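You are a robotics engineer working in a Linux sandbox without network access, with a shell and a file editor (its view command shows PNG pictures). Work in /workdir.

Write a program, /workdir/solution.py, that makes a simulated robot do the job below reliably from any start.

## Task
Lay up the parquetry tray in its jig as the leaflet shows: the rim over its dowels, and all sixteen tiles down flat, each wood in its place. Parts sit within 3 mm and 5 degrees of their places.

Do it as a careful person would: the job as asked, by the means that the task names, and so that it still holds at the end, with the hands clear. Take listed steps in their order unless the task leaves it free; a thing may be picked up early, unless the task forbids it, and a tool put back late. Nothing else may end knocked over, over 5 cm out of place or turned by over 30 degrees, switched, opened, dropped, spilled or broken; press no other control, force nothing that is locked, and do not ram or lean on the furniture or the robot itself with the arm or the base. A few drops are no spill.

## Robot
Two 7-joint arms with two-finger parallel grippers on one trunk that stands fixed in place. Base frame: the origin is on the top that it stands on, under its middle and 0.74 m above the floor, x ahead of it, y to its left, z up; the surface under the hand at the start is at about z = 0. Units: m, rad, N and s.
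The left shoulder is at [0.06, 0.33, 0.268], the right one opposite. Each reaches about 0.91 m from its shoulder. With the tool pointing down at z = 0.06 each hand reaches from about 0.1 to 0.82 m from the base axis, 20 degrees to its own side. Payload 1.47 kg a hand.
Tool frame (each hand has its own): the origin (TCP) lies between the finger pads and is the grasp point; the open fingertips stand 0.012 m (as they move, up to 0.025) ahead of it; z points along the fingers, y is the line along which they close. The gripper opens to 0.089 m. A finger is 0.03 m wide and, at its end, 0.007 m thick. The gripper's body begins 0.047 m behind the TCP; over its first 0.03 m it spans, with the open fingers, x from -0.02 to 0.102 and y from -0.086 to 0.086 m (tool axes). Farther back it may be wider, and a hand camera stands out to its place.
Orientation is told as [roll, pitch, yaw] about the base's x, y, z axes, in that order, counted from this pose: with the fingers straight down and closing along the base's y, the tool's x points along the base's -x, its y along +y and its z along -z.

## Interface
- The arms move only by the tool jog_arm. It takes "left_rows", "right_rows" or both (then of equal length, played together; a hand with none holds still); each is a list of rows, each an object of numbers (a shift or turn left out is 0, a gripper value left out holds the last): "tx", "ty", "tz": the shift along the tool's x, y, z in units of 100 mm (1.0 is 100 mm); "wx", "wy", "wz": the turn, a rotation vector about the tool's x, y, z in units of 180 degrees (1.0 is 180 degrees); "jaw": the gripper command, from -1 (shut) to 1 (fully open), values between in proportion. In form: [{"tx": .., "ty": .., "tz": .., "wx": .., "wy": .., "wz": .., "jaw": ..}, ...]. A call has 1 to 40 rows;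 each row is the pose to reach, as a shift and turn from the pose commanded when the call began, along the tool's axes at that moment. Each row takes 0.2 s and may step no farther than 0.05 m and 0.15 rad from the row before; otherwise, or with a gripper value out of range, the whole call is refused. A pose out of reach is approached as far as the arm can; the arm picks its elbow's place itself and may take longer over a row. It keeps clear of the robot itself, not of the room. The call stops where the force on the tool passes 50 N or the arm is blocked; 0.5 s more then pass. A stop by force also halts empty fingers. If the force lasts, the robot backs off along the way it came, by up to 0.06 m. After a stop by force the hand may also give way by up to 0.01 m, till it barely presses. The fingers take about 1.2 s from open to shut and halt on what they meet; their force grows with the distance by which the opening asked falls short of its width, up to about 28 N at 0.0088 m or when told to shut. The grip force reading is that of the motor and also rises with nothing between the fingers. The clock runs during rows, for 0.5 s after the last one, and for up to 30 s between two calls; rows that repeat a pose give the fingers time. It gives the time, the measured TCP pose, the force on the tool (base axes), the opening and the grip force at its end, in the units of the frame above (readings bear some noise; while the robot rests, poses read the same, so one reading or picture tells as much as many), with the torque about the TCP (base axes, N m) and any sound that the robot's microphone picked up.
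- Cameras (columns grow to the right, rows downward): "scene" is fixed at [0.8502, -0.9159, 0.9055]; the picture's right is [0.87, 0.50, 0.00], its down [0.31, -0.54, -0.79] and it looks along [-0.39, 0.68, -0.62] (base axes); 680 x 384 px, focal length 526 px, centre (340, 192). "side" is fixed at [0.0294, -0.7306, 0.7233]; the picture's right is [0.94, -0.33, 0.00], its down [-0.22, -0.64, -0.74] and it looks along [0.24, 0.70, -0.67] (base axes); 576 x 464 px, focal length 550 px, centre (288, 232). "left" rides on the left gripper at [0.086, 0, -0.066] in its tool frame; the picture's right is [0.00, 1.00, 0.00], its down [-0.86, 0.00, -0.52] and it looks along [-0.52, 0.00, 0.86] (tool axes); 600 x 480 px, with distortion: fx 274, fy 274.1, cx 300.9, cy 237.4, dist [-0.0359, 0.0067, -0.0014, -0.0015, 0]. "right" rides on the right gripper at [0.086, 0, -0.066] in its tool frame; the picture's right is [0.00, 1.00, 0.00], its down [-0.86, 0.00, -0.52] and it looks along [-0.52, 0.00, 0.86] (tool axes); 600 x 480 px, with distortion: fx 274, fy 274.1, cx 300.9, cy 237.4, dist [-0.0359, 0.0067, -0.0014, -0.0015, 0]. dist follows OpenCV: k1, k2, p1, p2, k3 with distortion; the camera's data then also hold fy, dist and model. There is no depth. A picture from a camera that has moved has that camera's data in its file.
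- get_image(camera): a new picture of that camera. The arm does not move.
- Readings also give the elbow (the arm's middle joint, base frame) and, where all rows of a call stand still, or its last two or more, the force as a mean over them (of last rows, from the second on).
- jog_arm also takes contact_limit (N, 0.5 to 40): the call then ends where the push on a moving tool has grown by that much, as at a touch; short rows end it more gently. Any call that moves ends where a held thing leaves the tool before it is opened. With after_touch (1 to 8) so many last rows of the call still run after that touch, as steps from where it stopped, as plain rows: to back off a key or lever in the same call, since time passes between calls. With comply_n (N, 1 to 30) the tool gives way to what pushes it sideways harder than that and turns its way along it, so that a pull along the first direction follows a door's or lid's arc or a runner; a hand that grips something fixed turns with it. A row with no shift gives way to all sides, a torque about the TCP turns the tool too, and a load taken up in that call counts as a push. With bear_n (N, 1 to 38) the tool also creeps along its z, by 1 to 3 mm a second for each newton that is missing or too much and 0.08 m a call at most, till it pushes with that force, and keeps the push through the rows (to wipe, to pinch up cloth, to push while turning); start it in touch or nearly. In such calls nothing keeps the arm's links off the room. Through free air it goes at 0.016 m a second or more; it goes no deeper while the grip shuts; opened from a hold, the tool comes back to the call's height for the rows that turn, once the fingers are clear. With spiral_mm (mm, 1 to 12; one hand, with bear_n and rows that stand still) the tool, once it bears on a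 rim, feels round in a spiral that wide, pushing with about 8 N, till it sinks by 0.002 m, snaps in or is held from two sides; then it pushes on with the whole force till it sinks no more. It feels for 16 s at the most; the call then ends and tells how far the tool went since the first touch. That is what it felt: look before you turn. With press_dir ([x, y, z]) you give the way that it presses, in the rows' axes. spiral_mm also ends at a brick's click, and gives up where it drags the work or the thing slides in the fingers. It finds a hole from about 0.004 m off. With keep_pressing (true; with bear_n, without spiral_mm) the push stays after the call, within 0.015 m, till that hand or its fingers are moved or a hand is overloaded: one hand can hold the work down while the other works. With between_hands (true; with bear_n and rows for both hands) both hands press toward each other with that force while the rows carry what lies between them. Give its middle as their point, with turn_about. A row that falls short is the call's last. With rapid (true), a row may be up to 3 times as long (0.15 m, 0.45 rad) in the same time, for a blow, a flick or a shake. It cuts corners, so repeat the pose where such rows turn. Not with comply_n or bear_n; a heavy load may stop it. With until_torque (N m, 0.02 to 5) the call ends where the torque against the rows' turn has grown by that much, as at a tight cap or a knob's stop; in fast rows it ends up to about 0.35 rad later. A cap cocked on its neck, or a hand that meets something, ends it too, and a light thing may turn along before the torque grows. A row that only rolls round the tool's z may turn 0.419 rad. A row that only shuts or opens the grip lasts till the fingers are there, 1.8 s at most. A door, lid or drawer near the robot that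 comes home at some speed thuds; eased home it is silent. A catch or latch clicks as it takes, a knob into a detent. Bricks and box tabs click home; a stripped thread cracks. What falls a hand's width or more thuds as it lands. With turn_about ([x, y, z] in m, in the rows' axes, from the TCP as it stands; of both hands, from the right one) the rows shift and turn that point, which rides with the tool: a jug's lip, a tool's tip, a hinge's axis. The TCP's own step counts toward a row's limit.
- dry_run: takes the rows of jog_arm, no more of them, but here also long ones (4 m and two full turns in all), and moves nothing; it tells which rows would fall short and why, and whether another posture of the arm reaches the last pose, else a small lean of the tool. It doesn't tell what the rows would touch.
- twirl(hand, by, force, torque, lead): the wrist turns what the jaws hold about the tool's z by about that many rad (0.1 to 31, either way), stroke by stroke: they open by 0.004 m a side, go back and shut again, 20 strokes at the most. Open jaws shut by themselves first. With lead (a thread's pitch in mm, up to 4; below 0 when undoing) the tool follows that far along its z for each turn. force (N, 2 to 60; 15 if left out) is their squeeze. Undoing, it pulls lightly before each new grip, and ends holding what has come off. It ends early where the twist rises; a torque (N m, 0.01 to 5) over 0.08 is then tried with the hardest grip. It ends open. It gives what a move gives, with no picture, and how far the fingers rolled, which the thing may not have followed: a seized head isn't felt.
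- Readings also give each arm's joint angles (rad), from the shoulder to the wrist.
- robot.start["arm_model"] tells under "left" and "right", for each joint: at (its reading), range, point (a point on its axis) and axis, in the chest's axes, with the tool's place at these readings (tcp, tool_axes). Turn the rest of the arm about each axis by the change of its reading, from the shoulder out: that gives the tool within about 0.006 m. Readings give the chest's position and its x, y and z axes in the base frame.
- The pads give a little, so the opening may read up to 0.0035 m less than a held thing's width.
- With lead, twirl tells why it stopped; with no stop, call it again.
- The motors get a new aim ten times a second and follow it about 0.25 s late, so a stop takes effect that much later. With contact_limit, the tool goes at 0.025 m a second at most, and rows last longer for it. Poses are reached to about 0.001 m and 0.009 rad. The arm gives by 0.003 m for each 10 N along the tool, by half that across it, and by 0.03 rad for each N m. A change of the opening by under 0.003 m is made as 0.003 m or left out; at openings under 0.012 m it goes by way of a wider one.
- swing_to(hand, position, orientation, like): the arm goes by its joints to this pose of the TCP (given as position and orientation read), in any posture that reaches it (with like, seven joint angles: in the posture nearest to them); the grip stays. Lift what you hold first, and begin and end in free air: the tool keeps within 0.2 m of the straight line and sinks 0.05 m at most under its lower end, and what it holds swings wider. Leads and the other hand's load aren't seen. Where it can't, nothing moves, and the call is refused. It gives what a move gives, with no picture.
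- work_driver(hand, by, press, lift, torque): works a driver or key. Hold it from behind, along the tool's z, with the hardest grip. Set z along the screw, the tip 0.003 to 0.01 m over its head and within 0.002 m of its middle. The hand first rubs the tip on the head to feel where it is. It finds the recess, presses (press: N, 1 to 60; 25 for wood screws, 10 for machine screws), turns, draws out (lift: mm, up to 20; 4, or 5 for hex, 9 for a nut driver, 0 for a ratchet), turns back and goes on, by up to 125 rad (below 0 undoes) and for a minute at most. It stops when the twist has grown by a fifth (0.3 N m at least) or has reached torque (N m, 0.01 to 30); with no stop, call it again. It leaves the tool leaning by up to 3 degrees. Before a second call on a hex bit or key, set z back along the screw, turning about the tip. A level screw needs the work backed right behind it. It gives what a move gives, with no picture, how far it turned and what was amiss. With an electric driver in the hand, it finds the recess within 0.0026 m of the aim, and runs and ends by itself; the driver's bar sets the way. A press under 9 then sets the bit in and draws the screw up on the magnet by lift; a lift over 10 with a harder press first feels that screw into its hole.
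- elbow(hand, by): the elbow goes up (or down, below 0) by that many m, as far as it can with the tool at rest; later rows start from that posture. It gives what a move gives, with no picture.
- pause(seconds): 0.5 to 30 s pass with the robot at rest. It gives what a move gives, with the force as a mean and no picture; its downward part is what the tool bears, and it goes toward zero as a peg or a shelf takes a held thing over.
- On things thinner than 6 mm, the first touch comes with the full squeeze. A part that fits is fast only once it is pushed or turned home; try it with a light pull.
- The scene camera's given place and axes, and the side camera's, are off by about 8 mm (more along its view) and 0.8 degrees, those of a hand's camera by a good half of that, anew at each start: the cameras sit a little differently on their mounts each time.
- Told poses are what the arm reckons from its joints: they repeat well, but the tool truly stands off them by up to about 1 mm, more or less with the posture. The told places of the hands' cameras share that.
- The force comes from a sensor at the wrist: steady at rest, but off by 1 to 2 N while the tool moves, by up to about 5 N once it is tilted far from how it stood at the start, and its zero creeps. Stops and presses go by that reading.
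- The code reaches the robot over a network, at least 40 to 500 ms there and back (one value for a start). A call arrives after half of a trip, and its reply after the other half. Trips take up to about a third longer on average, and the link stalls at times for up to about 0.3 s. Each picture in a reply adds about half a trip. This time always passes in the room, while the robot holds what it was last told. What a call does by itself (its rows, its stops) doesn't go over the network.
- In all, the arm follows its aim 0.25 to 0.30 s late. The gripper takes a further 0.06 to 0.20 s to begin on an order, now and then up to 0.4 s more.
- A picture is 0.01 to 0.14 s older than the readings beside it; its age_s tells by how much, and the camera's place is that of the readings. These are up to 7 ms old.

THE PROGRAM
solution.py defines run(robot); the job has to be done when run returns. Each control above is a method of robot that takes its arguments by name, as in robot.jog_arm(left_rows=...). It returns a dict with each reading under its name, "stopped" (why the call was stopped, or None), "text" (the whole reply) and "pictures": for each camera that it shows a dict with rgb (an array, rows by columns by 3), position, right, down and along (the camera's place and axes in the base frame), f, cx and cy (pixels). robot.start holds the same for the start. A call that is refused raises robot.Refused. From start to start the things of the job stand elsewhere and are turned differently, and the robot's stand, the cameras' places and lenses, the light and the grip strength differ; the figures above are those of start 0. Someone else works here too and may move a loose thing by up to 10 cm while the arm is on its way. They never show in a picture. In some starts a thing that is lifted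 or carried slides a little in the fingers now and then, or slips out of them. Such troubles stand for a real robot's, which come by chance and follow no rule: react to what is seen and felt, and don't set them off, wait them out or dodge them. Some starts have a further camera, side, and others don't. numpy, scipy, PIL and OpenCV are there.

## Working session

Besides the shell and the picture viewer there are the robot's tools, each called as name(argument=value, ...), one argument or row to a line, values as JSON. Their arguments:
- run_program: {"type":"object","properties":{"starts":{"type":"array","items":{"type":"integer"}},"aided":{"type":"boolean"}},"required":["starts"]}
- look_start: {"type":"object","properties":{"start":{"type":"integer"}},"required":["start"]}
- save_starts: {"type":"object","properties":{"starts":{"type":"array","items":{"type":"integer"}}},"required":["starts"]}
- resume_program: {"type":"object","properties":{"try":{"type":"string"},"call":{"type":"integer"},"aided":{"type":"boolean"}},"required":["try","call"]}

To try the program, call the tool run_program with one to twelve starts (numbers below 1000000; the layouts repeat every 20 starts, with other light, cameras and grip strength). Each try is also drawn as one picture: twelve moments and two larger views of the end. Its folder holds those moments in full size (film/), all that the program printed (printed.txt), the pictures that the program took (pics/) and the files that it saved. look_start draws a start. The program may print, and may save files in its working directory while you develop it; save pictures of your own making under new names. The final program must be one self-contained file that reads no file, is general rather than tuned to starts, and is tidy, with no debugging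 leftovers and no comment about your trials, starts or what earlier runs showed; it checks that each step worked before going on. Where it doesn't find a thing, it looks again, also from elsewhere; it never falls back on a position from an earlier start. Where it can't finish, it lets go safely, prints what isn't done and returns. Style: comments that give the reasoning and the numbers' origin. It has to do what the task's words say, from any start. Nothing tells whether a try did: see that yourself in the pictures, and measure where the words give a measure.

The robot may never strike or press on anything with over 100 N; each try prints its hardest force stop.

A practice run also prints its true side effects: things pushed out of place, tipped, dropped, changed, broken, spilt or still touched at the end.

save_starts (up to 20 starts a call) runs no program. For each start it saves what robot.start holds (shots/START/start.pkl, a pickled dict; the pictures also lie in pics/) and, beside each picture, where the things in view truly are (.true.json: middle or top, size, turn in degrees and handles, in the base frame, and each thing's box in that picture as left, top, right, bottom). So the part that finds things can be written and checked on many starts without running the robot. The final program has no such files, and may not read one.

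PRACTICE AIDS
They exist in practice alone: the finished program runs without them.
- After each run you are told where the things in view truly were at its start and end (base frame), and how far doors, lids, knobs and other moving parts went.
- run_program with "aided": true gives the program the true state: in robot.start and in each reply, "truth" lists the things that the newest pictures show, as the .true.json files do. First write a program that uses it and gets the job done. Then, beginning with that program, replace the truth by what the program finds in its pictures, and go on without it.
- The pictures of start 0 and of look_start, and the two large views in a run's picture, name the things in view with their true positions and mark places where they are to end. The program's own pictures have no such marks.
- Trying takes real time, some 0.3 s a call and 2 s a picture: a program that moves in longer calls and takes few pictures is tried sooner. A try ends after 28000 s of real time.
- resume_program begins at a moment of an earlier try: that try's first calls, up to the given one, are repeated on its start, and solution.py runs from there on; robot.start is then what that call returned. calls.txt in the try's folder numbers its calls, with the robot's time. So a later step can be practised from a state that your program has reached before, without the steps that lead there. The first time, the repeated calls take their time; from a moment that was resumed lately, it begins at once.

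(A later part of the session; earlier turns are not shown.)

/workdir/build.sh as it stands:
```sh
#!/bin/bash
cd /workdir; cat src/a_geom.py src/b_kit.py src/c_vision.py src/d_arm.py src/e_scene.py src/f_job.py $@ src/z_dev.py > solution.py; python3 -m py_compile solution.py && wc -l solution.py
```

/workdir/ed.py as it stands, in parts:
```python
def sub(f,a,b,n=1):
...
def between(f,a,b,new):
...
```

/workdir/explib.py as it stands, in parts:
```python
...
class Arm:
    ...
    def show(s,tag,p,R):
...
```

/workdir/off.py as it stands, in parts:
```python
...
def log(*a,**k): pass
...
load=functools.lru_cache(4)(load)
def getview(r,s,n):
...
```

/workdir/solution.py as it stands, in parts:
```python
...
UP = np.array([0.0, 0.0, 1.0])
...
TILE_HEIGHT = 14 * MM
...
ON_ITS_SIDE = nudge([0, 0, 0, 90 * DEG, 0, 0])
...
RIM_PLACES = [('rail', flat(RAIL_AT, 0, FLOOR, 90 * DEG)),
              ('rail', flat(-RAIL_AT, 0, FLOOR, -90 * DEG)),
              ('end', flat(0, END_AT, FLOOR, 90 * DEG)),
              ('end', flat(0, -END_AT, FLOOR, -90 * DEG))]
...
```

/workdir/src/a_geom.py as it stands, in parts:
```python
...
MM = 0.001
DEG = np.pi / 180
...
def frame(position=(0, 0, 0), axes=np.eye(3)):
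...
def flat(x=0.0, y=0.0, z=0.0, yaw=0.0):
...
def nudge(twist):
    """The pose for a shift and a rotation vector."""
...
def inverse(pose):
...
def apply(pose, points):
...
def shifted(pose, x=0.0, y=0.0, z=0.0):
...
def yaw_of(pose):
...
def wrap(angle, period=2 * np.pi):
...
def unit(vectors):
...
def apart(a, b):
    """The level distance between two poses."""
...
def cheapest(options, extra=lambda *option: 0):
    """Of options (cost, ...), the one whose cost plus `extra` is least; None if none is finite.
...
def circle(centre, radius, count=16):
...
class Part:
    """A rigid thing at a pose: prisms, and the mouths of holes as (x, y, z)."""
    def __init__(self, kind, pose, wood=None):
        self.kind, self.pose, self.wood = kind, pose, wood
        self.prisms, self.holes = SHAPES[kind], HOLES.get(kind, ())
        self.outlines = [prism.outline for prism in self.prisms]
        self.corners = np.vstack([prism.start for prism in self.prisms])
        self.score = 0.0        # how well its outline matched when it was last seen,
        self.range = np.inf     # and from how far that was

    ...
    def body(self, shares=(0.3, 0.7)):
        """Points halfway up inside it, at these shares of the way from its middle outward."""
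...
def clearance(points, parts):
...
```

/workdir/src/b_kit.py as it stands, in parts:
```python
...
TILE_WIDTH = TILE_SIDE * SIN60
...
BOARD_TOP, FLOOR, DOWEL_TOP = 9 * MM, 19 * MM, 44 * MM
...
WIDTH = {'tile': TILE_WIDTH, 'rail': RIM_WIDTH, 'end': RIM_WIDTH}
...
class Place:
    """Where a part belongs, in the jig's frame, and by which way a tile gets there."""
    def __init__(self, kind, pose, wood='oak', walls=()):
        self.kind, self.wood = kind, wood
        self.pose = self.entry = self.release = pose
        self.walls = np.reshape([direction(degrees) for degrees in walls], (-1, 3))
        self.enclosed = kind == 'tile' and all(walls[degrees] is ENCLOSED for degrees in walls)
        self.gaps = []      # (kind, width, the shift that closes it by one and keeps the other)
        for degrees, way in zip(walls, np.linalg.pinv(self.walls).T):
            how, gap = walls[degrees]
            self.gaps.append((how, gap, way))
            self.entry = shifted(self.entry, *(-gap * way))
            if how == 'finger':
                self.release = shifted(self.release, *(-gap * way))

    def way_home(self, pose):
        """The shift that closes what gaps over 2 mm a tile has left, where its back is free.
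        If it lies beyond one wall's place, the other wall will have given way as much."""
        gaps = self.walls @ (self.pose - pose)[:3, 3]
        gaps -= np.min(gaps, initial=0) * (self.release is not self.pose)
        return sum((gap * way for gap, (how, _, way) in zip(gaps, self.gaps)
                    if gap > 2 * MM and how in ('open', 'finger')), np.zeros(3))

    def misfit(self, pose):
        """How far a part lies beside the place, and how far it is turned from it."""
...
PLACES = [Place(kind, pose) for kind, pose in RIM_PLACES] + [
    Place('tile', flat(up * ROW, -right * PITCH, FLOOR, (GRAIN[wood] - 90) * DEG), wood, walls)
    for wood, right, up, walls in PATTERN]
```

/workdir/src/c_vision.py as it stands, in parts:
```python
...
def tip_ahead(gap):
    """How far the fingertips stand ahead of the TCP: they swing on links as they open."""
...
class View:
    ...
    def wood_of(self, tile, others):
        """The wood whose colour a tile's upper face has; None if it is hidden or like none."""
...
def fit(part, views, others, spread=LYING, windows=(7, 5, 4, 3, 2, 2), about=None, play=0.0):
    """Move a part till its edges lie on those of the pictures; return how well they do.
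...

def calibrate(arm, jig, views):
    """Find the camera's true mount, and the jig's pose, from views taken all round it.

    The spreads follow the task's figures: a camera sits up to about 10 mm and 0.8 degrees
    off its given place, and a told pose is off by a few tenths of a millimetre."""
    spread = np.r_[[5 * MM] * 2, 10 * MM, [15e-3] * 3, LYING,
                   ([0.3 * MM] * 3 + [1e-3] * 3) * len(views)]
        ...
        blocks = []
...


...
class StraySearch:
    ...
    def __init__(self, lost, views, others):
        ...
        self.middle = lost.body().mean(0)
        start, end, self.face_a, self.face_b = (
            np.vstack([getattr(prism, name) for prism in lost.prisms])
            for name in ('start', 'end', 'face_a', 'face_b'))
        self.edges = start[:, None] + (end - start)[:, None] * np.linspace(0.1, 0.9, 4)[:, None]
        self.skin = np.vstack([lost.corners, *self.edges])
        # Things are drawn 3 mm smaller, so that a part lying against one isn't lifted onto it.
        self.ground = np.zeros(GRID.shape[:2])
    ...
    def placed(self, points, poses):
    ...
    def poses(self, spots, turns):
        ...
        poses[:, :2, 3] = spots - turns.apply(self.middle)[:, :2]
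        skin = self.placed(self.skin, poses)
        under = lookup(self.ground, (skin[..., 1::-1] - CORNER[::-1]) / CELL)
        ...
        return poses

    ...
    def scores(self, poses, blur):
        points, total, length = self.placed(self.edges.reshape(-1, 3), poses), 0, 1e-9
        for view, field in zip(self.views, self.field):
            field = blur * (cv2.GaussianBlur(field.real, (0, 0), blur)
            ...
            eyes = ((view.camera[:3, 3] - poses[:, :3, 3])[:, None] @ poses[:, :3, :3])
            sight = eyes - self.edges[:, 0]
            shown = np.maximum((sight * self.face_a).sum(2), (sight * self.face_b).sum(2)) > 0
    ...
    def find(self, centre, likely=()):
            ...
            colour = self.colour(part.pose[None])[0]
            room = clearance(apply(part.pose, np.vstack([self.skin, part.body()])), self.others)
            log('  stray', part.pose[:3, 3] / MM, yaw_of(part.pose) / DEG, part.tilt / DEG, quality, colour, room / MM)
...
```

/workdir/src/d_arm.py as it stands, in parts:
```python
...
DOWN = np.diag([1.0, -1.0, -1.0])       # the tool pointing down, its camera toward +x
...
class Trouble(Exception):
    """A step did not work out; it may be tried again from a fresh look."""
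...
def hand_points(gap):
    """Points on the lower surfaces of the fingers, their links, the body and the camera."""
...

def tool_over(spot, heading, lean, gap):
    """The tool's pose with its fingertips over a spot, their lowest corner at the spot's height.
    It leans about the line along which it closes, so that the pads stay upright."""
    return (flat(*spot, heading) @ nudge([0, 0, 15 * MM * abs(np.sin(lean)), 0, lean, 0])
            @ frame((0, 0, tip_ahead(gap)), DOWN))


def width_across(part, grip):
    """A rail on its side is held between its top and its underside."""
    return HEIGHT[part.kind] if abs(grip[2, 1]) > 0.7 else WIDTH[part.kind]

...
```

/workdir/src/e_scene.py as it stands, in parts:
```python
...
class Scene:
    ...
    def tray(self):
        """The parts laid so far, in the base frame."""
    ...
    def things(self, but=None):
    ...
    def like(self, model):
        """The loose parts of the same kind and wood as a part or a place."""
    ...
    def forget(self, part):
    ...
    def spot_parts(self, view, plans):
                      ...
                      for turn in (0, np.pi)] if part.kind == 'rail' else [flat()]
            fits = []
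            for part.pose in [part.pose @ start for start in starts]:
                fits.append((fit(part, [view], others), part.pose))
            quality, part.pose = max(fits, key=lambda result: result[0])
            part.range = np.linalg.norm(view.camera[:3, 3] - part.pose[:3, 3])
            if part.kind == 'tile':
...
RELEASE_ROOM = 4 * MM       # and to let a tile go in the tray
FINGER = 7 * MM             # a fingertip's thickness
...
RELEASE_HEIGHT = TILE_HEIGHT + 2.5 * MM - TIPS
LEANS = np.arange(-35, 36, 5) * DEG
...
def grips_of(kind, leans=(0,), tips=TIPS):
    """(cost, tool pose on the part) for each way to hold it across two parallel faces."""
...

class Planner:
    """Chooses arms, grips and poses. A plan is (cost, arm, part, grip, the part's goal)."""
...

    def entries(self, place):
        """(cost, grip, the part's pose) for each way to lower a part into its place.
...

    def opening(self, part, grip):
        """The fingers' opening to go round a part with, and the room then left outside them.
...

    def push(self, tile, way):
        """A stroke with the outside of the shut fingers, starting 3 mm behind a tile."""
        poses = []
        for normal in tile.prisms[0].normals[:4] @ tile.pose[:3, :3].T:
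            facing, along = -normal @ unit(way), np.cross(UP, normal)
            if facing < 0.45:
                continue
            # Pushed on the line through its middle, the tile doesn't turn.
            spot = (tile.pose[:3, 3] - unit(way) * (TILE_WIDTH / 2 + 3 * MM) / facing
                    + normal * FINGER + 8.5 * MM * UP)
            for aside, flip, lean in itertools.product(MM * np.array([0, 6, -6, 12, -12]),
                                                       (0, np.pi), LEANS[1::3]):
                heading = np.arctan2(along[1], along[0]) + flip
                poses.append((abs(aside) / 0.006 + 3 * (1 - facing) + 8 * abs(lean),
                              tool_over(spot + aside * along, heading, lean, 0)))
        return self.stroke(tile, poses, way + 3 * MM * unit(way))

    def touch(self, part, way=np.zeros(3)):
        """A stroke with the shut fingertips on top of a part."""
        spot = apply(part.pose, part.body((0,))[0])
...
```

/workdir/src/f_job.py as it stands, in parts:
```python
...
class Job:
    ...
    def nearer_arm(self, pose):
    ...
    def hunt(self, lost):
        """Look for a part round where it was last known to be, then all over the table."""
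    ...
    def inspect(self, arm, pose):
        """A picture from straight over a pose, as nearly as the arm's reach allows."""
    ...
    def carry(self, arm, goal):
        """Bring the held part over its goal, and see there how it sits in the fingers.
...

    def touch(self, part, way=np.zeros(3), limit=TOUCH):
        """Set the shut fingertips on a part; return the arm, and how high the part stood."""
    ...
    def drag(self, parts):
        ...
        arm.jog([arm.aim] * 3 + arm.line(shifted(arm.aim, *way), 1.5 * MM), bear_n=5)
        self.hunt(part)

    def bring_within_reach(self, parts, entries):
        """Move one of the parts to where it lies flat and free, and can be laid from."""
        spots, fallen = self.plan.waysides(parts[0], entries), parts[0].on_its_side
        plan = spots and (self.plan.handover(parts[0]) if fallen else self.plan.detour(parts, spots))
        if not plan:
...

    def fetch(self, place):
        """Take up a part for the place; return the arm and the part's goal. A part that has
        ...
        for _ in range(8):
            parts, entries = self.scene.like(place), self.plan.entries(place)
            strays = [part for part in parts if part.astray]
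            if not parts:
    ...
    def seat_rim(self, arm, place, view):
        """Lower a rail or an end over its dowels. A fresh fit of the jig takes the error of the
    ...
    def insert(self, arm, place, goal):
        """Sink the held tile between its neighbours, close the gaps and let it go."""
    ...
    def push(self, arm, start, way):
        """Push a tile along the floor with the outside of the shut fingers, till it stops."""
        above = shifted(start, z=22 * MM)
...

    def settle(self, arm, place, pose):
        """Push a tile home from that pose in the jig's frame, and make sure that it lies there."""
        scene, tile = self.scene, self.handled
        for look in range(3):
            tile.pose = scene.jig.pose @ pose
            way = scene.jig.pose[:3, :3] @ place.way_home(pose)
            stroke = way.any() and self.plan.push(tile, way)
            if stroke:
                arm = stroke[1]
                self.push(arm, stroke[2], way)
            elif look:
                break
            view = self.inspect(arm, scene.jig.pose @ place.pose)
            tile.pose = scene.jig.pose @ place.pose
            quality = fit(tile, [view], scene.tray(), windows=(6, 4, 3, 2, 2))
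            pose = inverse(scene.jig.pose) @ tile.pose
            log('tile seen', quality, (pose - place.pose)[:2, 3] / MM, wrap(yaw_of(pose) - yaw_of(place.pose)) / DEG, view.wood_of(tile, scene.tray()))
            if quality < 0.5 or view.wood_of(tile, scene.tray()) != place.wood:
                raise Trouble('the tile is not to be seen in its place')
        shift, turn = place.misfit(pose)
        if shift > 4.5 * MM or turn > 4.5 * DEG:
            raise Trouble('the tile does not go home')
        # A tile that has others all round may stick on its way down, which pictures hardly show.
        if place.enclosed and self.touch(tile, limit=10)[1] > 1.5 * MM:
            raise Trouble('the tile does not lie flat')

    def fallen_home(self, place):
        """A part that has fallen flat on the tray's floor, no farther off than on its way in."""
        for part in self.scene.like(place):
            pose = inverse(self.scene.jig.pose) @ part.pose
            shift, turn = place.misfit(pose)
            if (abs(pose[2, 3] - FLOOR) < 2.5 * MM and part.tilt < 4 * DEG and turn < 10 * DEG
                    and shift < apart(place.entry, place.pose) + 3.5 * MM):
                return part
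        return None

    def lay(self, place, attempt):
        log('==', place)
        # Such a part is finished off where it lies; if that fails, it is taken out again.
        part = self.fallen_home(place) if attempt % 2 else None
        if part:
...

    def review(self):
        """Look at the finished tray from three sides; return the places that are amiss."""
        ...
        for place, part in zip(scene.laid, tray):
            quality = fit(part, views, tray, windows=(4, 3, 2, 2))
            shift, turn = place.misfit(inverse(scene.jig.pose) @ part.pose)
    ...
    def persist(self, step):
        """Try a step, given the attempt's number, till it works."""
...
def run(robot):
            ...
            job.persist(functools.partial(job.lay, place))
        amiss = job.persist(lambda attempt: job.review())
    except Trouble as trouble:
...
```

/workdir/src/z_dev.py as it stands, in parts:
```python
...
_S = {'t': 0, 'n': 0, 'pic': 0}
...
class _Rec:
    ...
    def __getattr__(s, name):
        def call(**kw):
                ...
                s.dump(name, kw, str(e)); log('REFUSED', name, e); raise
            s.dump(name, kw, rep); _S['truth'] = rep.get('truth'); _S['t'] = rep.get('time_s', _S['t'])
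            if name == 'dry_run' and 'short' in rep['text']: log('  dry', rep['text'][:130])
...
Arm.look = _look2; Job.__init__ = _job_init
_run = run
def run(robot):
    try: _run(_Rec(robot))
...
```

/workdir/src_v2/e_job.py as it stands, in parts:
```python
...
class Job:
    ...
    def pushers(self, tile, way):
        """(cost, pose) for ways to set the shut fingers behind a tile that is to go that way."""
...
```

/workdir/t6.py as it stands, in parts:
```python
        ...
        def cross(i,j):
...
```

```bash
cd /workdir && cp -r src src_v3 && cat > e5.py <<'E'
from ed import *
# contact-centred leaning grips
between('d_arm.py','def tool_over(','def width_across','''def tool_over(spot, heading, lean, gap):
    """The tool's pose with its fingertips over a spot, their lowest corner at the spot's height.
    It leans about the line along which it closes, so that the pads stay upright. Then only
    their low corners bear, about 10 mm from their middle; those are put over the spot."""
    back = 10 * MM * np.clip(lean / (17 * DEG), -1, 1)
    return (flat(*spot, heading) @ nudge([-back, 0, 15 * MM * abs(np.sin(lean)), 0, lean, 0])
            @ frame((0, 0, tip_ahead(gap)), DOWN))


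''')
sub('a_geom.py','''        self.corners = np.vstack([prism.start for prism in self.prisms])
''','''        self.corners, ends = (np.vstack([getattr(prism, name) for prism in self.prisms])
                              for name in ('start', 'end'))
        self.edges = np.linspace(self.corners, ends, 6, axis=1)[:, 1:-1]
        self.skin = np.vstack([self.corners, *self.edges])
''')
sub('c_vision.py','''        start, end, self.face_a, self.face_b = (
            np.vstack([getattr(prism, name) for prism in lost.prisms])
            for name in ('start', 'end', 'face_a', 'face_b'))
        self.edges = start[:, None] + (end - start)[:, None] * np.linspace(0.1, 0.9, 4)[:, None]
        self.skin = np.vstack([lost.corners, *self.edges])
''','''        self.face_a, self.face_b = (np.vstack([getattr(prism, name) for prism in lost.prisms])
                                    for name in ('face_a', 'face_b'))
''')
sub('a_geom.py',"np.linspace(self.corners, ends, 6, axis=1)[:, 1:-1]","np.linspace(self.corners, ends, 16, axis=1)[:, [2, 6, 9, 13]]")
sub('a_geom.py',"self.edges = np.linspace(self.corners, ends, 16, axis=1)[:, [2, 6, 9, 13]]","self.edges = np.stack([self.corners + share * (ends - self.corners)\n                               for share in np.linspace(0.1, 0.9, 4)], 1)")
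sub('c_vision.py','self.placed(self.skin, poses)','self.placed(self.lost.skin, poses)')
sub('c_vision.py','''        points, total, length = self.placed(self.edges.reshape(-1, 3), poses), 0, 1e-9
''','''        edges = self.lost.edges
        points, total, length = self.placed(edges.reshape(-1, 3), poses), 0, 1e-9
''')
sub('c_vision.py','eyes - self.edges[:, 0]','eyes - edges[:, 0]')
sub('c_vision.py','np.vstack([self.skin, part.body()])','np.vstack([part.skin, part.body()])')
# fits from several starts
sub('c_vision.py','''def calibrate(''','''def best_fit(part, starts, views, others, **options):
    """Fit a part from each of several starts, given in its own frame, and keep the best."""
    fits = []
    for part.pose in [part.pose @ start for start in starts]:
        fits.append((fit(part, views, others, **options), part.pose))
    quality, part.pose = max(fits, key=lambda result: result[0])
    return quality


def fit_in_tray(part, views, tray):
    """A neighbour's edge lies within a few pixels of a laid part's own, and may catch the fit."""
    starts = [flat()] + [flat(*spot) for spot in circle((0, 0), 2 * MM, 6)]
    return best_fit(part, starts, views, tray, windows=(4, 3, 2, 2))


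def calibrate(''')
sub('e_scene.py','''            fits = []
            for part.pose in [part.pose @ start for start in starts]:
                fits.append((fit(part, [view], others), part.pose))
            quality, part.pose = max(fits, key=lambda result: result[0])
''','''            quality = best_fit(part, starts, [view], others)
''')
# place variants
sub('b_kit.py','''        self.kind, self.wood = kind, wood
''','''        self.kind, self.wood, self.plan = kind, wood, walls
''')
sub('b_kit.py','''    def way_home(''','''    def from_afar(self, extra):
        """The same place, with the tile let go that much farther from its walls."""
        walls = {degrees: ('finger', gap + extra) for degrees, (_, gap) in self.plan.items()}
        return Place(self.kind, self.pose, self.wood, walls)

    def way_home(''')
between('e_scene.py','    def entries(self, place):','    def opening(','''    def entries(self, place, leans):
        """(cost, grip, the part's pose) for each way to lower a part into its place."""
        jig, found = self.scene.jig.pose, []
        rim = [part for part in self.scene.tray() if part.kind != 'tile']
        fingers = hand_points(WIDTH[place.kind] + RELEASE_ROOM)
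        for cost, grip in grips_of(place.kind, leans):
            if place.kind != 'tile':
                found.append((cost, grip, jig @ place.pose))
                continue
            for turn in (0, np.pi):
                poses = [jig @ shifted(pose, z=RELEASE_HEIGHT) @ flat(yaw=turn)
                         for pose in (place.entry, place.release)]
                if all(clearance(apply(pose @ grip, fingers), rim) > MM for pose in poses):
                    found.append((cost, grip, poses[0]))
        return found

    def way_in(self, place):
        """(place, entries) for the way in that suits the arms best. For a place near an arm's
        base, a tile is let go farther out, where the floor is free; else the hand has to lean."""
        ways, options = [(0, place)], []
        for extra in (12 * MM, 24 * MM, 36 * MM) if place.gaps else ():
            way = place.from_afar(extra)
            tile = Part('tile', self.scene.jig.pose @ shifted(way.entry, z=2 * MM))
            if clearance(apply(tile.pose, tile.skin), self.scene.tray()) > 2 * MM:
                ways.append((0.5 + extra / 0.03, way))
        for (penalty, leans), (longer, way) in itertools.product(
                ((0, (0,)), (2, LEANS[abs(LEANS) < 32 * DEG])), ways):
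            entries = self.entries(way, leans)
            effort = min((cost + arm.effort(goal @ grip) for cost, grip, goal in entries
                          for arm in self.arms), default=np.inf)
            options.append((effort + penalty + longer, way, entries))
            if options[0][0] < 2.5:
                break
        if not cheapest(options):
            raise Trouble('its place is out of reach')
        return cheapest(options)[1:]

''')
f='f_job.py'
sub(f,'''        self.hunt(part)

    def bring''','''        self.hunt(part)
        if any(apart(other.pose, part.pose) < 10 * MM for other in self.scene.like(part)):
            self.handled = None
            raise Trouble('it does not slide')

    def bring''')
sub(f,'def fetch(self, place):','def fetch(self, place, entries):')
sub(f,'''            parts, entries = self.scene.like(place), self.plan.entries(place)
''','''            parts = self.scene.like(place)
''')
between(f,'    def settle(self','    def review(','''    def settle(self, arm, place, pose):
        """Push a tile home from that pose in the jig's frame, and make sure that it lies there."""
        scene, tile = self.scene, self.handled
        for look in range(4):
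            tile.pose = scene.jig.pose @ pose
            way = scene.jig.pose[:3, :3] @ place.way_home(pose)
            stroke = way.any() and self.plan.push(tile, way)
            if stroke:
                arm = stroke[1]
                self.push(arm, stroke[2], way)
            elif look:
                break
            view = self.inspect(arm, scene.jig.pose @ place.pose)
            tile.pose = scene.jig.pose @ place.pose
            # The last tile has no room to lie beside its place, and its dark edges hardly show.
            quality = fit_in_tray(tile, [view], scene.tray()) if place.gaps else 1
            pose = inverse(scene.jig.pose) @ tile.pose
            log('tile seen', quality, (pose - place.pose)[:2, 3] / MM, wrap(yaw_of(pose) - yaw_of(place.pose)) / DEG, view.wood_of(tile, scene.tray()))
            if quality < 0.5 or view.wood_of(tile, scene.tray()) != place.wood:
                raise Trouble('the tile is not to be seen in its place')
        shift, turn = place.misfit(pose)
        if shift > 4.5 * MM or turn > 4.5 * DEG:
            raise Trouble('the tile does not go home')

    def fallen_home(self, place):
        """A part that has fallen into the tray, no farther off than on its way in.
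        Among other tiles, pictures tell its height and tilt only roughly."""
        for part in self.scene.like(place):
            pose = inverse(self.scene.jig.pose) @ part.pose
            shift, turn = place.misfit(pose)
            if (abs(pose[2, 3] - FLOOR) < (8 if part.kind == 'tile' else 2.5) * MM
                    and part.tilt < (10 if part.kind == 'tile' else 4) * DEG and turn < 15 * DEG
                    and shift < apart(place.entry, place.pose) + 3.5 * MM):
                return part
        return None

    def lay(self, place, attempt):
        log('==', place)
        way, entries = self.plan.way_in(place)
        if way is not place: log('afar', way.gaps[0][1] / MM)
        # A part that has fallen home is finished off there; if that fails, it is taken out again.
        fallen = self.fallen_home(way) if attempt % 2 else None
        if fallen:
            self.handled = fallen
            self.scene.forget(fallen)
            arm = self.nearer_arm(fallen.pose)
            pose = inverse(self.scene.jig.pose) @ fallen.pose
            pose = flat(*pose[:2, 3], FLOOR, yaw_of(pose))
        else:
            arm, goal = self.fetch(place, entries)
            view, well_held = self.carry(arm, goal)
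            if not well_held:
                raise Trouble('it does not sit in the fingers as it should')
            if place.kind == 'tile':
                self.insert(arm, way, goal)
            else:
                self.seat_rim(arm, place, view)
            pose = way.release
        if place.kind == 'tile':
            self.settle(arm, way, pose)
            # A tile that has others all round may stick on its way down; it is pressed and felt.
            if (place.enclosed or fallen) and self.touch(self.handled, limit=10)[1] > 1.5 * MM:
                raise Trouble('the tile does not lie flat')
        self.scene.laid.append(place)
        self.handled = None

''')
sub(f,"quality = fit(part, views, tray, windows=(4, 3, 2, 2))","quality = fit_in_tray(part, views, tray)")
E
python3 e5.py && ./build.sh && cat > t12.py <<'E'
import os,sys,pickle,time
os.environ['LOGFILE']='/dev/null'
from solution import *
class R: start=pickle.load(open('shots/14/start.pkl','rb')); Refused=Exception
j=Job(R); sc=j.scene
for c in [(0.31,0),(0.31,0.1),(0.31,-0.1),(0.26,0.25),(0.26,-0.25),(0.26,0.1),(0.26,-0.15),(0.31,0.25),(0.31,-0.25)]:
  sc.jig=Part('jig',flat(*c)); print(c); t0=time.time()
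  for k,p in enumerate(PLACES):
    sc.laid=PLACES[:k]
    try: way,en=j.plan.way_in(p)
    except Trouble as t: print(k,t); continue
    E=sorted(((cost+a.effort(goal@g),a.name,g,goal) for a in j.arms for cost,g,goal in en),key=lambda e:e[0])
    out=[]
    for c_,n,g,goal in E[:1]:
        lean=np.arccos(np.clip(-g[2,2],-1,1))/DEG
        tip=apply(g,[[15*MM,0,tip_ahead(TILE_WIDTH)],[-15*MM,0,tip_ahead(TILE_WIDTH)]]); u=unit(np.r_[g[:2,0],0]); 
        low=tip[tip[:,2].argmin()]; mid=tip.mean(0)
        out.append('%.1f %s L%.0f mid%.0f low%.0f'%(c_,n[0],lean,mid@u/MM,low@u/MM))
    w=way.way_home(way.release)
    if w.any():
        s=j.plan.push(Part('tile',sc.jig.pose@way.release),w); out.append(s and 'push %.1f %s L%.0f'%(s[0],s[1].name[0],np.arccos(-s[2][2,2])/DEG))
    if E[0][0]>2 or way is not p or None in out: print(' ',k,[round(g[1]/MM) for g in way.gaps],out)
E
python3 t12.py; cat > t14.py <<'E'
from off import *
for r,s in (('016','3'),('016','7'),('016','8')):
  for n in ([84] if s=='3' else []):
    j,v=getview(r,s,n); p=PLACES[len(j.laid)]; t=Part('tile',j.jig.pose@p.pose,p.wood)
    print(fit_in_tray(t,[v],j.tray()),(inverse(j.jig.pose)@t.pose-p.pose)[:2,3]/MM)
  if s!='3':
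    V=[getview(r,s,n) for n in (-3,-2,-1)]; j=V[-1][0]; tray=j.tray(); o=[]
    for p,t in zip(PLACES,tray):
        q=fit_in_tray(t,[v for _,v in V],tray); o.append('%.2f %s'%(q,((inverse(j.jig.pose)@t.pose-p.pose)[:2,3]/MM).round(1)))
    print(*o,sep='|')
E
python3 t14.py
```

```text
1937 solution.py
(0.31, 0)
(0.31, 0.1)
(0.31, -0.1)
(0.26, 0.25)
  1 [] ['3.1 l L30 mid-9 low4']
  4 [15, 29] ['1.6 l L25 mid-10 low4', 'push 5.6 l L15']
  5 [39, 43] ['1.0 l L0 mid0 low15', 'push 3.1 l L0']
  8 [39, 39] ['2.3 l L0 mid0 low15', 'push 4.6 l L15']
  10 [3, 3] ['2.3 l L0 mid0 low15']
  14 [3, 7] ['2.3 l L0 mid0 low15']
  15 [3, 17] ['2.8 l L0 mid-11 low4', 'push 1.7 l L0']
(0.26, -0.25)
  1 [] ['3.1 r L30 mid16 low29']
  4 [3, 17] ['3.4 r L0 mid11 low26', 'push 4.7 r L15']
  8 [15, 15] ['1.3 r L20 mid-10 low4', 'push 4.1 r L15']
  15 [3, 17] ['5.8 r L30 mid1 low14', 'push 6.1 l L0']
  17 [17, 17] ['2.1 r L0 mid0 low15', 'push 3.5 r L0']
(0.26, 0.1)
(0.26, -0.15)
  15 [3, 17] ['3.5 r L0 mid11 low26', 'push 3.6 r L0']
(0.31, 0.25)
  4 [39, 53] ['0.3 l L0 mid0 low15', 'push 2.7 l L0']
  8 [27, 27] ['0.4 l L0 mid0 low15', 'push 1.6 l L0']
(0.31, -0.25)
  15 [3, 17] ['3.1 r L0 mid11 low26', 'push 2.5 r L0']
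0.9 [-1.61 -0.3 ]
0.96 [ 0.2 -0.5]|0.99 [-0.4 -0.4]|0.98 [ 0.5 -0.5]|0.95 [-0.6 -1.2]|0.98 [-0.3  0.5]|1.00 [0.8 0.4]|1.00 [-0.2 -0.2]|0.95 [0.8 0.5]|0.99 [-0.1  1.4]|1.00 [0.2 0.6]|0.99 [-1.1  2.5]|0.97 [0.3 1. ]|1.00 [-0.3  0.1]|1.00 [-0.5  1.2]|1.00 [-0.4  1. ]|0.99 [-0.2 -0.5]|0.98 [ 0.7 -0.9]|0.99 [-1.6 -1. ]|1.00 [-0.6 -1. ]|0.96 [-1.  -0.4]
0.98 [ 0.1 -0.8]|1.00 [-0. -0.]|0.97 [ 0.1 -0.9]|0.95 [-0.5 -0.7]|1.00 [-0.6  0.1]|1.00 [0.6 0.1]|1.00 [-0.4 -0.8]|1.00 [ 0.5 -0.1]|0.99 [0. 1.]|0.99 [-0.  0.]|0.87 [-0.8  0.7]|1.00 [0.1 0.5]|0.93 [-0.7 -0.7]|1.00 [ 1.  -0.6]|0.97 [-0.3  0.8]|0.73 [-0.5  0.9]|1.00 [ 0.8 -0.3]|0.98 [-1.7 -0.9]|1.00 [-0.5 -1.1]|0.89 [-1.1 -1.6]
```

```bash
cd /workdir && cat > e6.py <<'E'
from ed import *
f='e_scene.py'
between(f,'    def entries(self, place, leans):','    def way_in(','''    def entries(self, place, leans):
        """(cost, grip, the part's pose) for each way to lower a part into its place."""
        height, turns = (RELEASE_HEIGHT, (0, np.pi)) if place.kind == 'tile' else (0, (0,))
        walls = [part for part in self.scene.things()
                 if part.kind != 'tile' and part not in self.scene.loose]
        hand, found = hand_points(WIDTH[place.kind] + RELEASE_ROOM), []
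        for (cost, grip), turn in itertools.product(grips_of(place.kind, leans), turns):
            poses = [self.scene.jig.pose @ shifted(pose, z=height) @ flat(yaw=turn)
                     for pose in (place.entry, place.release)]
            if all(clearance(apply(pose @ grip, hand), walls) > 1 * MM for pose in poses):
                found.append((cost, grip, poses[0]))
        return found

''')
between(f,'    def push(self, tile, way):','    def touch(','''    def push(self, tile, way):
        """A stroke that moves a tile that way, starting 3 mm behind it."""
        poses = []
        for normal in tile.prisms[0].normals[:4] @ tile.pose[:3, :3].T:
            facing = -normal @ unit(way)
            if facing > 0.45:
                # Pushed on the line through its middle, the tile doesn't turn.
                spot = tile.pose[:3, 3] - unit(way) * (TILE_WIDTH / 2 + 3 * MM) / facing
                poses += [(cost + 3 * (1 - facing), pose)
                          for cost, pose in pushers(spot + TILE_HEIGHT * UP, normal)]
        return self.stroke(tile, poses, way + 3 * MM * unit(way))

    def snug(self, part, prism):
        """A stroke against the middle of one of the rim's outer faces, and its way."""
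        normal = part.pose[:3, :3] @ prism.normals[0]
        spot = apply(part.pose, np.r_[prism.outline[:2].mean(0), prism.top]) + 4 * MM * normal
        return self.stroke(part, pushers(spot, normal), -2 * MM * normal), -2 * MM * normal

''')
sub(f,'''class Planner:''','''def pushers(spot, normal):
    """(cost, tool pose) for each way to set the outside of the shut fingers against a face,
    given a spot on its upper edge. Their tips reach 5.5 mm down; higher up they are thicker."""
    along = np.cross(UP, normal)
    spot, heading = spot + FINGER * normal - 5.5 * MM * UP, np.arctan2(along[1], along[0])
    return [(abs(aside) / 0.006 + 8 * abs(lean),
             tool_over(spot + aside * along, heading + flip, lean, 0))
            for aside, flip, lean in itertools.product(MM * np.array([0, 6, -6, 12, -12]),
                                                       (0, np.pi), LEANS[1::3])]


class Planner:''')
f='f_job.py'
sub(f,'''Push a tile along the floor with''','''Push a part along the floor with''')
sub(f,'''    def review(self):''','''    def snug_rim(self):
        """Pressing the tiles home has spread the rim by the play on its dowels, and tiles in
        sharp corners lie up to 3 mm off. Easing each side in again closes the joints."""
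        for part in self.scene.tray()[:len(RIM_PLACES)]:
            for prism in part.prisms:
                stroke, way = self.plan.snug(part, prism)
                if stroke:
                    self.push(*stroke[1:], way)

    def review(self):''')
sub(f,'''        amiss = job.persist(''','''        job.persist(lambda attempt: job.snug_rim())
        amiss = job.persist(''')
sub('z_dev.py','''_run = run
''','''def _true(job, tag):
    T = _S.get('truth')
    if not T: return
    T = T['things'] if isinstance(T, dict) else T
    c = np.round(job.scene.jig.pose[:2, 3], 2); out = []
    for k, p in enumerate(PLACES):
        at = c + p.pose[:2, 3]
        if p.kind == 'end': at = c + (0, np.sign(p.pose[1, 3]) * 0.12)
        near = [t for t in T if np.linalg.norm(np.array(t['centre'][:2]) - at) < 0.012]
        for t in near[:1]: d = (np.array(t['centre'][:2]) - at) / MM; out.append('%d:%.1f,%.1f(%.1f)' % (k, *d, np.hypot(*d)))
    log('TRUE', tag, *out)
_snug, _review = Job.snug_rim, Job.review
def _snug2(s):
    if _S.get('truth') is not None: _review(s); _true(s, 'before')
    log('SNUG'); return _snug(s)
def _review2(s):
    r = _review(s); _true(s, 'after'); return r
Job.snug_rim, Job.review = _snug2, _review2
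_run = run
''')
sub('z_dev.py',"_S['truth'] = rep.get('truth');","_S['truth'] = rep.get('truth') or _S.get('truth');")
E
python3 e6.py && ./build.sh && python3 t12.py | head -24 && cat > t15.py <<'E'
import os,sys,pickle,time
os.environ['LOGFILE']='/dev/null'
from solution import *
class R: start=pickle.load(open('shots/14/start.pkl','rb')); Refused=Exception
j=Job(R); sc=j.scene; sc.laid=PLACES
for c in [(0.31,0),(0.31,0.1),(0.31,-0.1),(0.26,0.25),(0.26,-0.25)]:
  sc.jig=Part('jig',flat(*c)); sc.leaflet=Part('leaflet',flat(c[0]+0.225,c[1])@ON_ITS_SIDE); o=[]
  for p in sc.tray()[:4]:
    for pr in p.prisms:
      s,w=j.plan.snug(p,pr); o.append(s and '%.1f %s L%.0f %s'%(s[0],s[1].name[0],np.arccos(-s[2][2,2])/DEG,(w/MM).round(0)[:2]))
  print(c,o)
E
python3 t15.py
```

```text
1974 solution.py
(0.31, 0)
(0.31, 0.1)
(0.31, -0.1)
(0.26, 0.25)
  1 [] ['3.1 l L30 mid-9 low4']
  4 [15, 29] ['1.6 l L25 mid-10 low4', 'push 5.6 l L15']
  5 [39, 43] ['1.0 l L0 mid0 low15', 'push 3.1 l L0']
  8 [39, 39] ['2.3 l L0 mid0 low15', 'push 4.6 l L15']
  10 [3, 3] ['2.3 l L0 mid0 low15']
  14 [3, 7] ['2.3 l L0 mid0 low15']
  15 [3, 17] ['2.8 l L0 mid-11 low4', 'push 1.7 l L0']
(0.26, -0.25)
  1 [] ['3.1 r L30 mid16 low29']
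  4 [3, 17] ['3.4 r L0 mid11 low26', 'push 4.7 r L15']
  8 [15, 15] ['1.3 r L20 mid-10 low4', 'push 4.1 r L15']
  15 [3, 17] ['5.8 r L30 mid1 low14', 'push 6.1 l L0']
  17 [17, 17] ['2.1 r L0 mid0 low15', 'push 3.5 r L0']
(0.26, 0.1)
(0.26, -0.15)
  15 [3, 17] ['3.5 r L0 mid11 low26', 'push 3.6 r L0']
(0.31, 0.25)
  4 [39, 53] ['0.3 l L0 mid0 low15', 'push 2.7 l L0']
  8 [27, 27] ['0.4 l L0 mid0 low15', 'push 1.6 l L0']
(0.31, -0.25)
(0.31, 0) ['0.8 r L0 [-2.  0.]', '0.8 l L0 [2. 0.]', '0.6 l L0 [ 1. -2.]', '0.5 r L0 [-1. -2.]', '0.5 l L0 [-1.  2.]', '0.6 r L0 [1. 2.]']
(0.31, 0.1) ['0.8 l L0 [-2.  0.]', '0.9 l L0 [2. 0.]', '1.7 l L0 [ 1. -2.]', '1.0 r L0 [-1. -2.]', '0.5 l L0 [-1.  2.]', '0.4 r L0 [1. 2.]']
(0.31, -0.1) ['0.8 r L0 [-2.  0.]', '0.9 r L0 [2. 0.]', '0.4 l L0 [ 1. -2.]', '0.5 r L0 [-1. -2.]', '1.0 l L0 [-1.  2.]', '1.7 r L0 [1. 2.]']
(0.26, 0.25) ['0.9 l L0 [-2.  0.]', '6.5 l L30 [2. 0.]', '5.3 l L15 [ 1. -2.]', '1.3 l L0 [-1. -2.]', '0.6 l L0 [-1.  2.]', '1.5 l L0 [1. 2.]']
(0.26, -0.25) ['0.9 r L0 [-2.  0.]', '6.5 r L30 [2. 0.]', '1.5 r L0 [ 1. -2.]', '0.6 r L0 [-1. -2.]', '1.3 r L0 [-1.  2.]', '5.3 r L15 [1. 2.]']
```

run_program(
  starts=[14,18,10,11,23,6],
  aided=true,
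)

```text
start 14: the program ran to its end; ended at 1279 s after 773 calls; force stops 0; side effects: none; picture: runs/017_start14/film.png
truly, at the start (base frame, m): rim rail middle [0.414, 0.332, 0.013], turned -92.0 degrees; rim end middle [0.341, -0.246, 0.013], turned -122.0 degrees; rim rail middle [0.424, 0.146, 0.013], turned -104.0 degrees; rim end middle [0.21, 0.749, 0.013], turned 101.0 degrees; maple tile middle [0.415, 0.492, 0.007], turned -121.0 degrees; maple tile middle [0.336, 0.008, 0.007], turned -61.0 degrees; maple tile middle [0.336, 0.584, 0.007], turned -120.0 degrees; maple tile middle [0.117, 0.034, 0.007], turned -22.0 degrees; maple tile middle [0.257, 0.484, 0.007], turned -117.0 degrees; maple tile middle [0.336, -0.084, 0.007], turned -57.0 degrees; walnut tile middle [0.102, 0.464, 0.007], turned -132.0 degrees; walnut tile middle [0.434, 0.626, 0.007], turned -88.0 degrees; walnut tile middle [0.143, 0.615, 0.007], turned -109.0 degrees; walnut tile middle [0.257, -0.084, 0.007], turned -62.0 degrees; walnut tile middle [0.415, -0.084, 0.007], turned -62.0 degrees; walnut tile middle [0.336, 0.492, 0.007], turned -119.0 degrees
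truly, at the end (base frame, m): rim rail middle [0.356, 0.25, 0.032], turned 90.0 degrees; rim end middle [0.26, 0.13, 0.032], turned -90.0 degrees; rim rail middle [0.165, 0.25, 0.032], turned -90.0 degrees; rim end middle [0.26, 0.37, 0.032], turned 90.0 degrees; maple tile middle [0.238, 0.338, 0.026], turned -120.0 degrees; maple tile middle [0.195, 0.263, 0.026], turned 60.0 degrees; maple tile middle [0.195, 0.313, 0.026], turned -120.0 degrees; maple tile middle [0.238, 0.188, 0.026], turned -120.0 degrees; maple tile middle [0.325, 0.188, 0.026], turned 60.0 degrees; maple tile middle [0.282, 0.264, 0.026], turned 60.0 degrees; walnut tile middle [0.282, 0.188, 0.026], turned 120.0 degrees; walnut tile middle [0.239, 0.264, 0.026], turned 120.0 degrees; walnut tile middle [0.195, 0.188, 0.026], turned 120.0 degrees; walnut tile middle [0.281, 0.338, 0.026], turned -60.0 degrees; walnut tile middle [0.324, 0.313, 0.026], turned -60.0 degrees; walnut tile middle [0.325, 0.264, 0.026], turned 120.0 degrees

start 18: the program ran to its end; ended at 828 s after 526 calls; force stops 0; side effects: none; picture: runs/017_start18/film.png
truly, at the start (base frame, m): rim rail middle [0.493, 0.002, 0.013], turned -93.0 degrees; rim end middle [0.339, -0.583, 0.013], turned -79.0 degrees; rim rail middle [0.479, -0.186, 0.013], turned -82.0 degrees; rim end middle [0.308, 0.392, 0.013], turned 93.0 degrees; maple tile middle [0.465, 0.142, 0.007], turned -121.0 degrees; maple tile middle [0.386, -0.342, 0.007], turned -61.0 degrees; maple tile middle [0.386, 0.234, 0.007], turned -120.0 degrees; maple tile middle [0.168, -0.318, 0.007], turned -83.0 degrees; maple tile middle [0.307, 0.142, 0.007], turned -120.0 degrees; maple tile middle [0.386, -0.434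, 0.007], turned -57.0 degrees; walnut tile middle [0.181, 0.122, 0.007], turned -127.0 degrees; walnut tile middle [0.483, 0.267, 0.007], turned -94.0 degrees; walnut tile middle [0.161, 0.232, 0.007], turned -140.0 degrees; walnut tile middle [0.307, -0.434, 0.007], turned -62.0 degrees; walnut tile middle [0.511, -0.447, 0.007], turned -96.0 degrees; walnut tile middle [0.386, 0.142, 0.007], turned -119.0 degrees
truly, at the end (base frame, m): rim rail middle [0.405, -0.1, 0.032], turned 90.0 degrees; rim end middle [0.31, 0.02, 0.032], turned 90.0 degrees; rim rail middle [0.214, -0.1, 0.032], turned -90.0 degrees; rim end middle [0.31, -0.22, 0.032], turned -90.0 degrees; maple tile middle [0.245, -0.037, 0.026], turned 60.0 degrees; maple tile middle [0.375, -0.162, 0.026], turned 60.0 degrees; maple tile middle [0.245, -0.087, 0.026], turned -120.0 degrees; maple tile middle [0.288, -0.163, 0.026], turned 60.0 degrees; maple tile middle [0.288, -0.012, 0.026], turned -120.0 degrees; maple tile middle [0.331, -0.086, 0.026], turned 60.0 degrees; walnut tile middle [0.288, -0.086, 0.026], turned -60.0 degrees; walnut tile middle [0.374, -0.037, 0.026], turned -60.0 degrees; walnut tile middle [0.331, -0.162, 0.026], turned 120.0 degrees; walnut tile middle [0.245, -0.162, 0.026], turned 120.0 degrees; walnut tile middle [0.374, -0.087, 0.026], turned -60.0 degrees; walnut tile middle [0.331, -0.012, 0.026], turned 120.0 degrees

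start 10: the program ran to its end; ended at 1298 s after 663 calls; force stops 0; side effects: none; picture: runs/017_start10/film.png
truly, at the start (base frame, m): rim rail middle [0.468, 0.078, 0.013], turned -105.0 degrees; rim end middle [0.424, -0.472, 0.013], turned -86.0 degrees; rim rail middle [0.481, -0.108, 0.013], turned -94.0 degrees; rim end middle [0.313, 0.493, 0.013], turned 103.0 degrees; maple tile middle [0.465, 0.242, 0.007], turned -121.0 degrees; maple tile middle [0.386, -0.242, 0.007], turned -61.0 degrees; maple tile middle [0.398, 0.361, 0.007], turned -95.0 degrees; maple tile middle [0.12, -0.122, 0.007], turned -42.0 degrees; maple tile middle [0.307, 0.242, 0.007], turned -120.0 degrees; maple tile middle [0.386, -0.334, 0.007], turned -57.0 degrees; walnut tile middle [0.156, 0.15, 0.007], turned -98.0 degrees; walnut tile middle [0.483, 0.361, 0.007], turned -128.0 degrees; walnut tile middle [0.2, 0.275, 0.007], turned -80.0 degrees; walnut tile middle [0.307, -0.334, 0.007], turned -62.0 degrees; walnut tile middle [0.512, -0.338, 0.007], turned -53.0 degrees; walnut tile middle [0.386, 0.242, 0.007], turned -119.0 degrees
truly, at the end (base frame, m): rim rail middle [0.405, 0.0, 0.032], turned 90.0 degrees; rim end middle [0.31, -0.12, 0.032], turned -90.0 degrees; rim rail middle [0.214, 0.001, 0.032], turned -90.0 degrees; rim end middle [0.31, 0.12, 0.032], turned 90.0 degrees; maple tile middle [0.245, 0.013, 0.026], turned -120.0 degrees; maple tile middle [0.245, 0.063, 0.026], turned -120.0 degrees; maple tile middle [0.332, 0.014, 0.026], turned 60.0 degrees; maple tile middle [0.288, -0.062, 0.026], turned -120.0 degrees; maple tile middle [0.375, -0.062, 0.026], turned -120.0 degrees; maple tile middle [0.288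, 0.088, 0.026], turned 60.0 degrees; walnut tile middle [0.245, -0.062, 0.026], turned 120.0 degrees; walnut tile middle [0.288, 0.014, 0.026], turned 120.0 degrees; walnut tile middle [0.331, -0.062, 0.026], turned -60.0 degrees; walnut tile middle [0.374, 0.063, 0.026], turned -60.0 degrees; walnut tile middle [0.331, 0.088, 0.026], turned 120.0 degrees; walnut tile middle [0.374, 0.013, 0.026], turned -60.0 degrees

start 11: the program ran to its end; ended at 740 s after 460 calls; force stops 0; side effects: none; picture: runs/017_start11/film.png
truly, at the start (base frame, m): rim rail middle [0.467, -0.009, 0.013], turned -97.0 degrees; rim end middle [0.282, -0.559, 0.013], turned -86.0 degrees; rim rail middle [0.482, -0.198, 0.013], turned -78.0 degrees; rim end middle [0.449, 0.381, 0.013], turned 107.0 degrees; maple tile middle [0.465, 0.142, 0.007], turned -121.0 degrees; maple tile middle [0.389, -0.325, 0.007], turned -69.0 degrees; maple tile middle [0.386, 0.234, 0.007], turned -120.0 degrees; maple tile middle [0.185, -0.327, 0.007], turned -71.0 degrees; maple tile middle [0.307, 0.142, 0.007], turned -120.0 degrees; maple tile middle [0.386, -0.434, 0.007], turned -57.0 degrees; walnut tile middle [0.129, 0.136, 0.007], turned -124.0 degrees; walnut tile middle [0.525, 0.235, 0.007], turned -117.0 degrees; walnut tile middle [0.225, 0.218, 0.007], turned -104.0 degrees; walnut tile middle [0.307, -0.434, 0.007], turned -62.0 degrees; walnut tile middle [0.527, -0.437, 0.007], turned -83.0 degrees; walnut tile middle [0.382, 0.138, 0.007], turned -104.0 degrees
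truly, at the end (base frame, m): rim rail middle [0.405, -0.1, 0.032], turned 90.0 degrees; rim end middle [0.31, 0.02, 0.032], turned 90.0 degrees; rim rail middle [0.214, -0.1, 0.032], turned -90.0 degrees; rim end middle [0.31, -0.22, 0.032], turned -90.0 degrees; maple tile middle [0.245, -0.038, 0.026], turned 60.0 degrees; maple tile middle [0.375, -0.162, 0.026], turned 60.0 degrees; maple tile middle [0.245, -0.087, 0.026], turned -120.0 degrees; maple tile middle [0.288, -0.162, 0.026], turned 60.0 degrees; maple tile middle [0.288, -0.012, 0.026], turned -120.0 degrees; maple tile middle [0.331, -0.086, 0.026], turned 60.0 degrees; walnut tile middle [0.245, -0.162, 0.026], turned -60.0 degrees; walnut tile middle [0.331, -0.012, 0.026], turned 120.0 degrees; walnut tile middle [0.331, -0.162, 0.026], turned -60.0 degrees; walnut tile middle [0.374, -0.087, 0.026], turned -60.0 degrees; walnut tile middle [0.288, -0.086, 0.026], turned -60.0 degrees; walnut tile middle [0.374, -0.037, 0.026], turned -60.0 degrees

start 23: the program ran to its end; ended at 902 s after 533 calls; force stops 0; side effects: none; picture: runs/017_start23/film.png
truly, at the start (base frame, m): rim rail middle [0.491, -0.015, 0.013], turned -85.0 degrees; rim end middle [0.31, -0.594, 0.013], turned -99.0 degrees; rim rail middle [0.486, -0.21, 0.013], turned -90.0 degrees; rim end middle [0.347, 0.401, 0.013], turned 109.0 degrees; maple tile middle [0.48, 0.137, 0.007], turned -99.0 degrees; maple tile middle [0.386, -0.342, 0.007], turned -61.0 degrees; maple tile middle [0.386, 0.234, 0.007], turned -120.0 degrees; maple tile middle [0.163, -0.327, 0.007], turned -86.0 degrees; maple tile middle [0.312, 0.127, 0.007], turned -109.0 degrees; maple tile middle [0.386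, -0.439, 0.007], turned -62.0 degrees; walnut tile middle [0.121, 0.124, 0.007], turned -94.0 degrees; walnut tile middle [0.508, 0.246, 0.007], turned -117.0 degrees; walnut tile middle [0.16, 0.247, 0.007], turned -106.0 degrees; walnut tile middle [0.312, -0.464, 0.007], turned -73.0 degrees; walnut tile middle [0.54, -0.41, 0.007], turned -80.0 degrees; walnut tile middle [0.386, 0.142, 0.007], turned -119.0 degrees
truly, at the end (base frame, m): rim rail middle [0.214, -0.1, 0.032], turned -90.0 degrees; rim end middle [0.31, 0.02, 0.032], turned 90.0 degrees; rim rail middle [0.405, -0.1, 0.032], turned 90.0 degrees; rim end middle [0.31, -0.22, 0.032], turned -90.0 degrees; maple tile middle [0.288, -0.012, 0.026], turned -120.0 degrees; maple tile middle [0.375, -0.162, 0.026], turned 60.0 degrees; maple tile middle [0.245, -0.037, 0.026], turned 60.0 degrees; maple tile middle [0.288, -0.162, 0.026], turned 60.0 degrees; maple tile middle [0.245, -0.087, 0.026], turned -120.0 degrees; maple tile middle [0.331, -0.086, 0.026], turned 60.0 degrees; walnut tile middle [0.245, -0.162, 0.026], turned 120.0 degrees; walnut tile middle [0.331, -0.012, 0.026], turned 120.0 degrees; walnut tile middle [0.331, -0.162, 0.026], turned -60.0 degrees; walnut tile middle [0.374, -0.087, 0.026], turned -60.0 degrees; walnut tile middle [0.288, -0.086, 0.026], turned -60.0 degrees; walnut tile middle [0.374, -0.037, 0.026], turned -60.0 degrees

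start 6: the program ran to its end; ended at 1148 s after 591 calls; force stops 0; side effects: none; picture: runs/017_start6/film.png
truly, at the start (base frame, m): rim rail middle [0.454, 0.088, 0.013], turned -96.0 degrees; rim end middle [0.32, -0.481, 0.013], turned -77.0 degrees; rim rail middle [0.492, -0.108, 0.013], turned -85.0 degrees; rim end middle [0.284, 0.465, 0.013], turned 92.0 degrees; maple tile middle [0.465, 0.242, 0.007], turned -121.0 degrees; maple tile middle [0.386, -0.242, 0.007], turned -61.0 degrees; maple tile middle [0.386, 0.334, 0.007], turned -120.0 degrees; maple tile middle [0.142, -0.238, 0.007], turned -86.0 degrees; maple tile middle [0.308, 0.218, 0.007], turned -113.0 degrees; maple tile middle [0.386, -0.334, 0.007], turned -57.0 degrees; walnut tile middle [0.104, 0.138, 0.007], turned -133.0 degrees; walnut tile middle [0.563, 0.32, 0.007], turned -87.0 degrees; walnut tile middle [0.182, 0.287, 0.007], turned -121.0 degrees; walnut tile middle [0.23, -0.233, 0.007], turned -75.0 degrees; walnut tile middle [0.517, -0.352, 0.007], turned -56.0 degrees; walnut tile middle [0.386, 0.242, 0.007], turned -119.0 degrees
truly, at the end (base frame, m): rim rail middle [0.215, 0.001, 0.032], turned -90.0 degrees; rim end middle [0.31, 0.121, 0.032], turned 90.0 degrees; rim rail middle [0.406, 0.0, 0.032], turned 90.0 degrees; rim end middle [0.31, -0.12, 0.032], turned -90.0 degrees; maple tile middle [0.245, 0.063, 0.026], turned -120.0 degrees; maple tile middle [0.375, -0.062, 0.026], turned 60.0 degrees; maple tile middle [0.245, 0.013, 0.026], turned 60.0 degrees; maple tile middle [0.288, -0.062, 0.026], turned -120.0 degrees; maple tile middle [0.289, 0.088, 0.026], turned -120.0 degrees; maple tile middle [0.332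, 0.014, 0.026], turned 60.0 degrees; walnut tile middle [0.245, -0.062, 0.026], turned 120.0 degrees; walnut tile middle [0.375, 0.063, 0.026], turned -60.0 degrees; walnut tile middle [0.332, -0.062, 0.026], turned 120.0 degrees; walnut tile middle [0.375, 0.014, 0.026], turned 120.0 degrees; walnut tile middle [0.288, 0.014, 0.026], turned 120.0 degrees; walnut tile middle [0.332, 0.088, 0.026], turned 120.0 degrees
```

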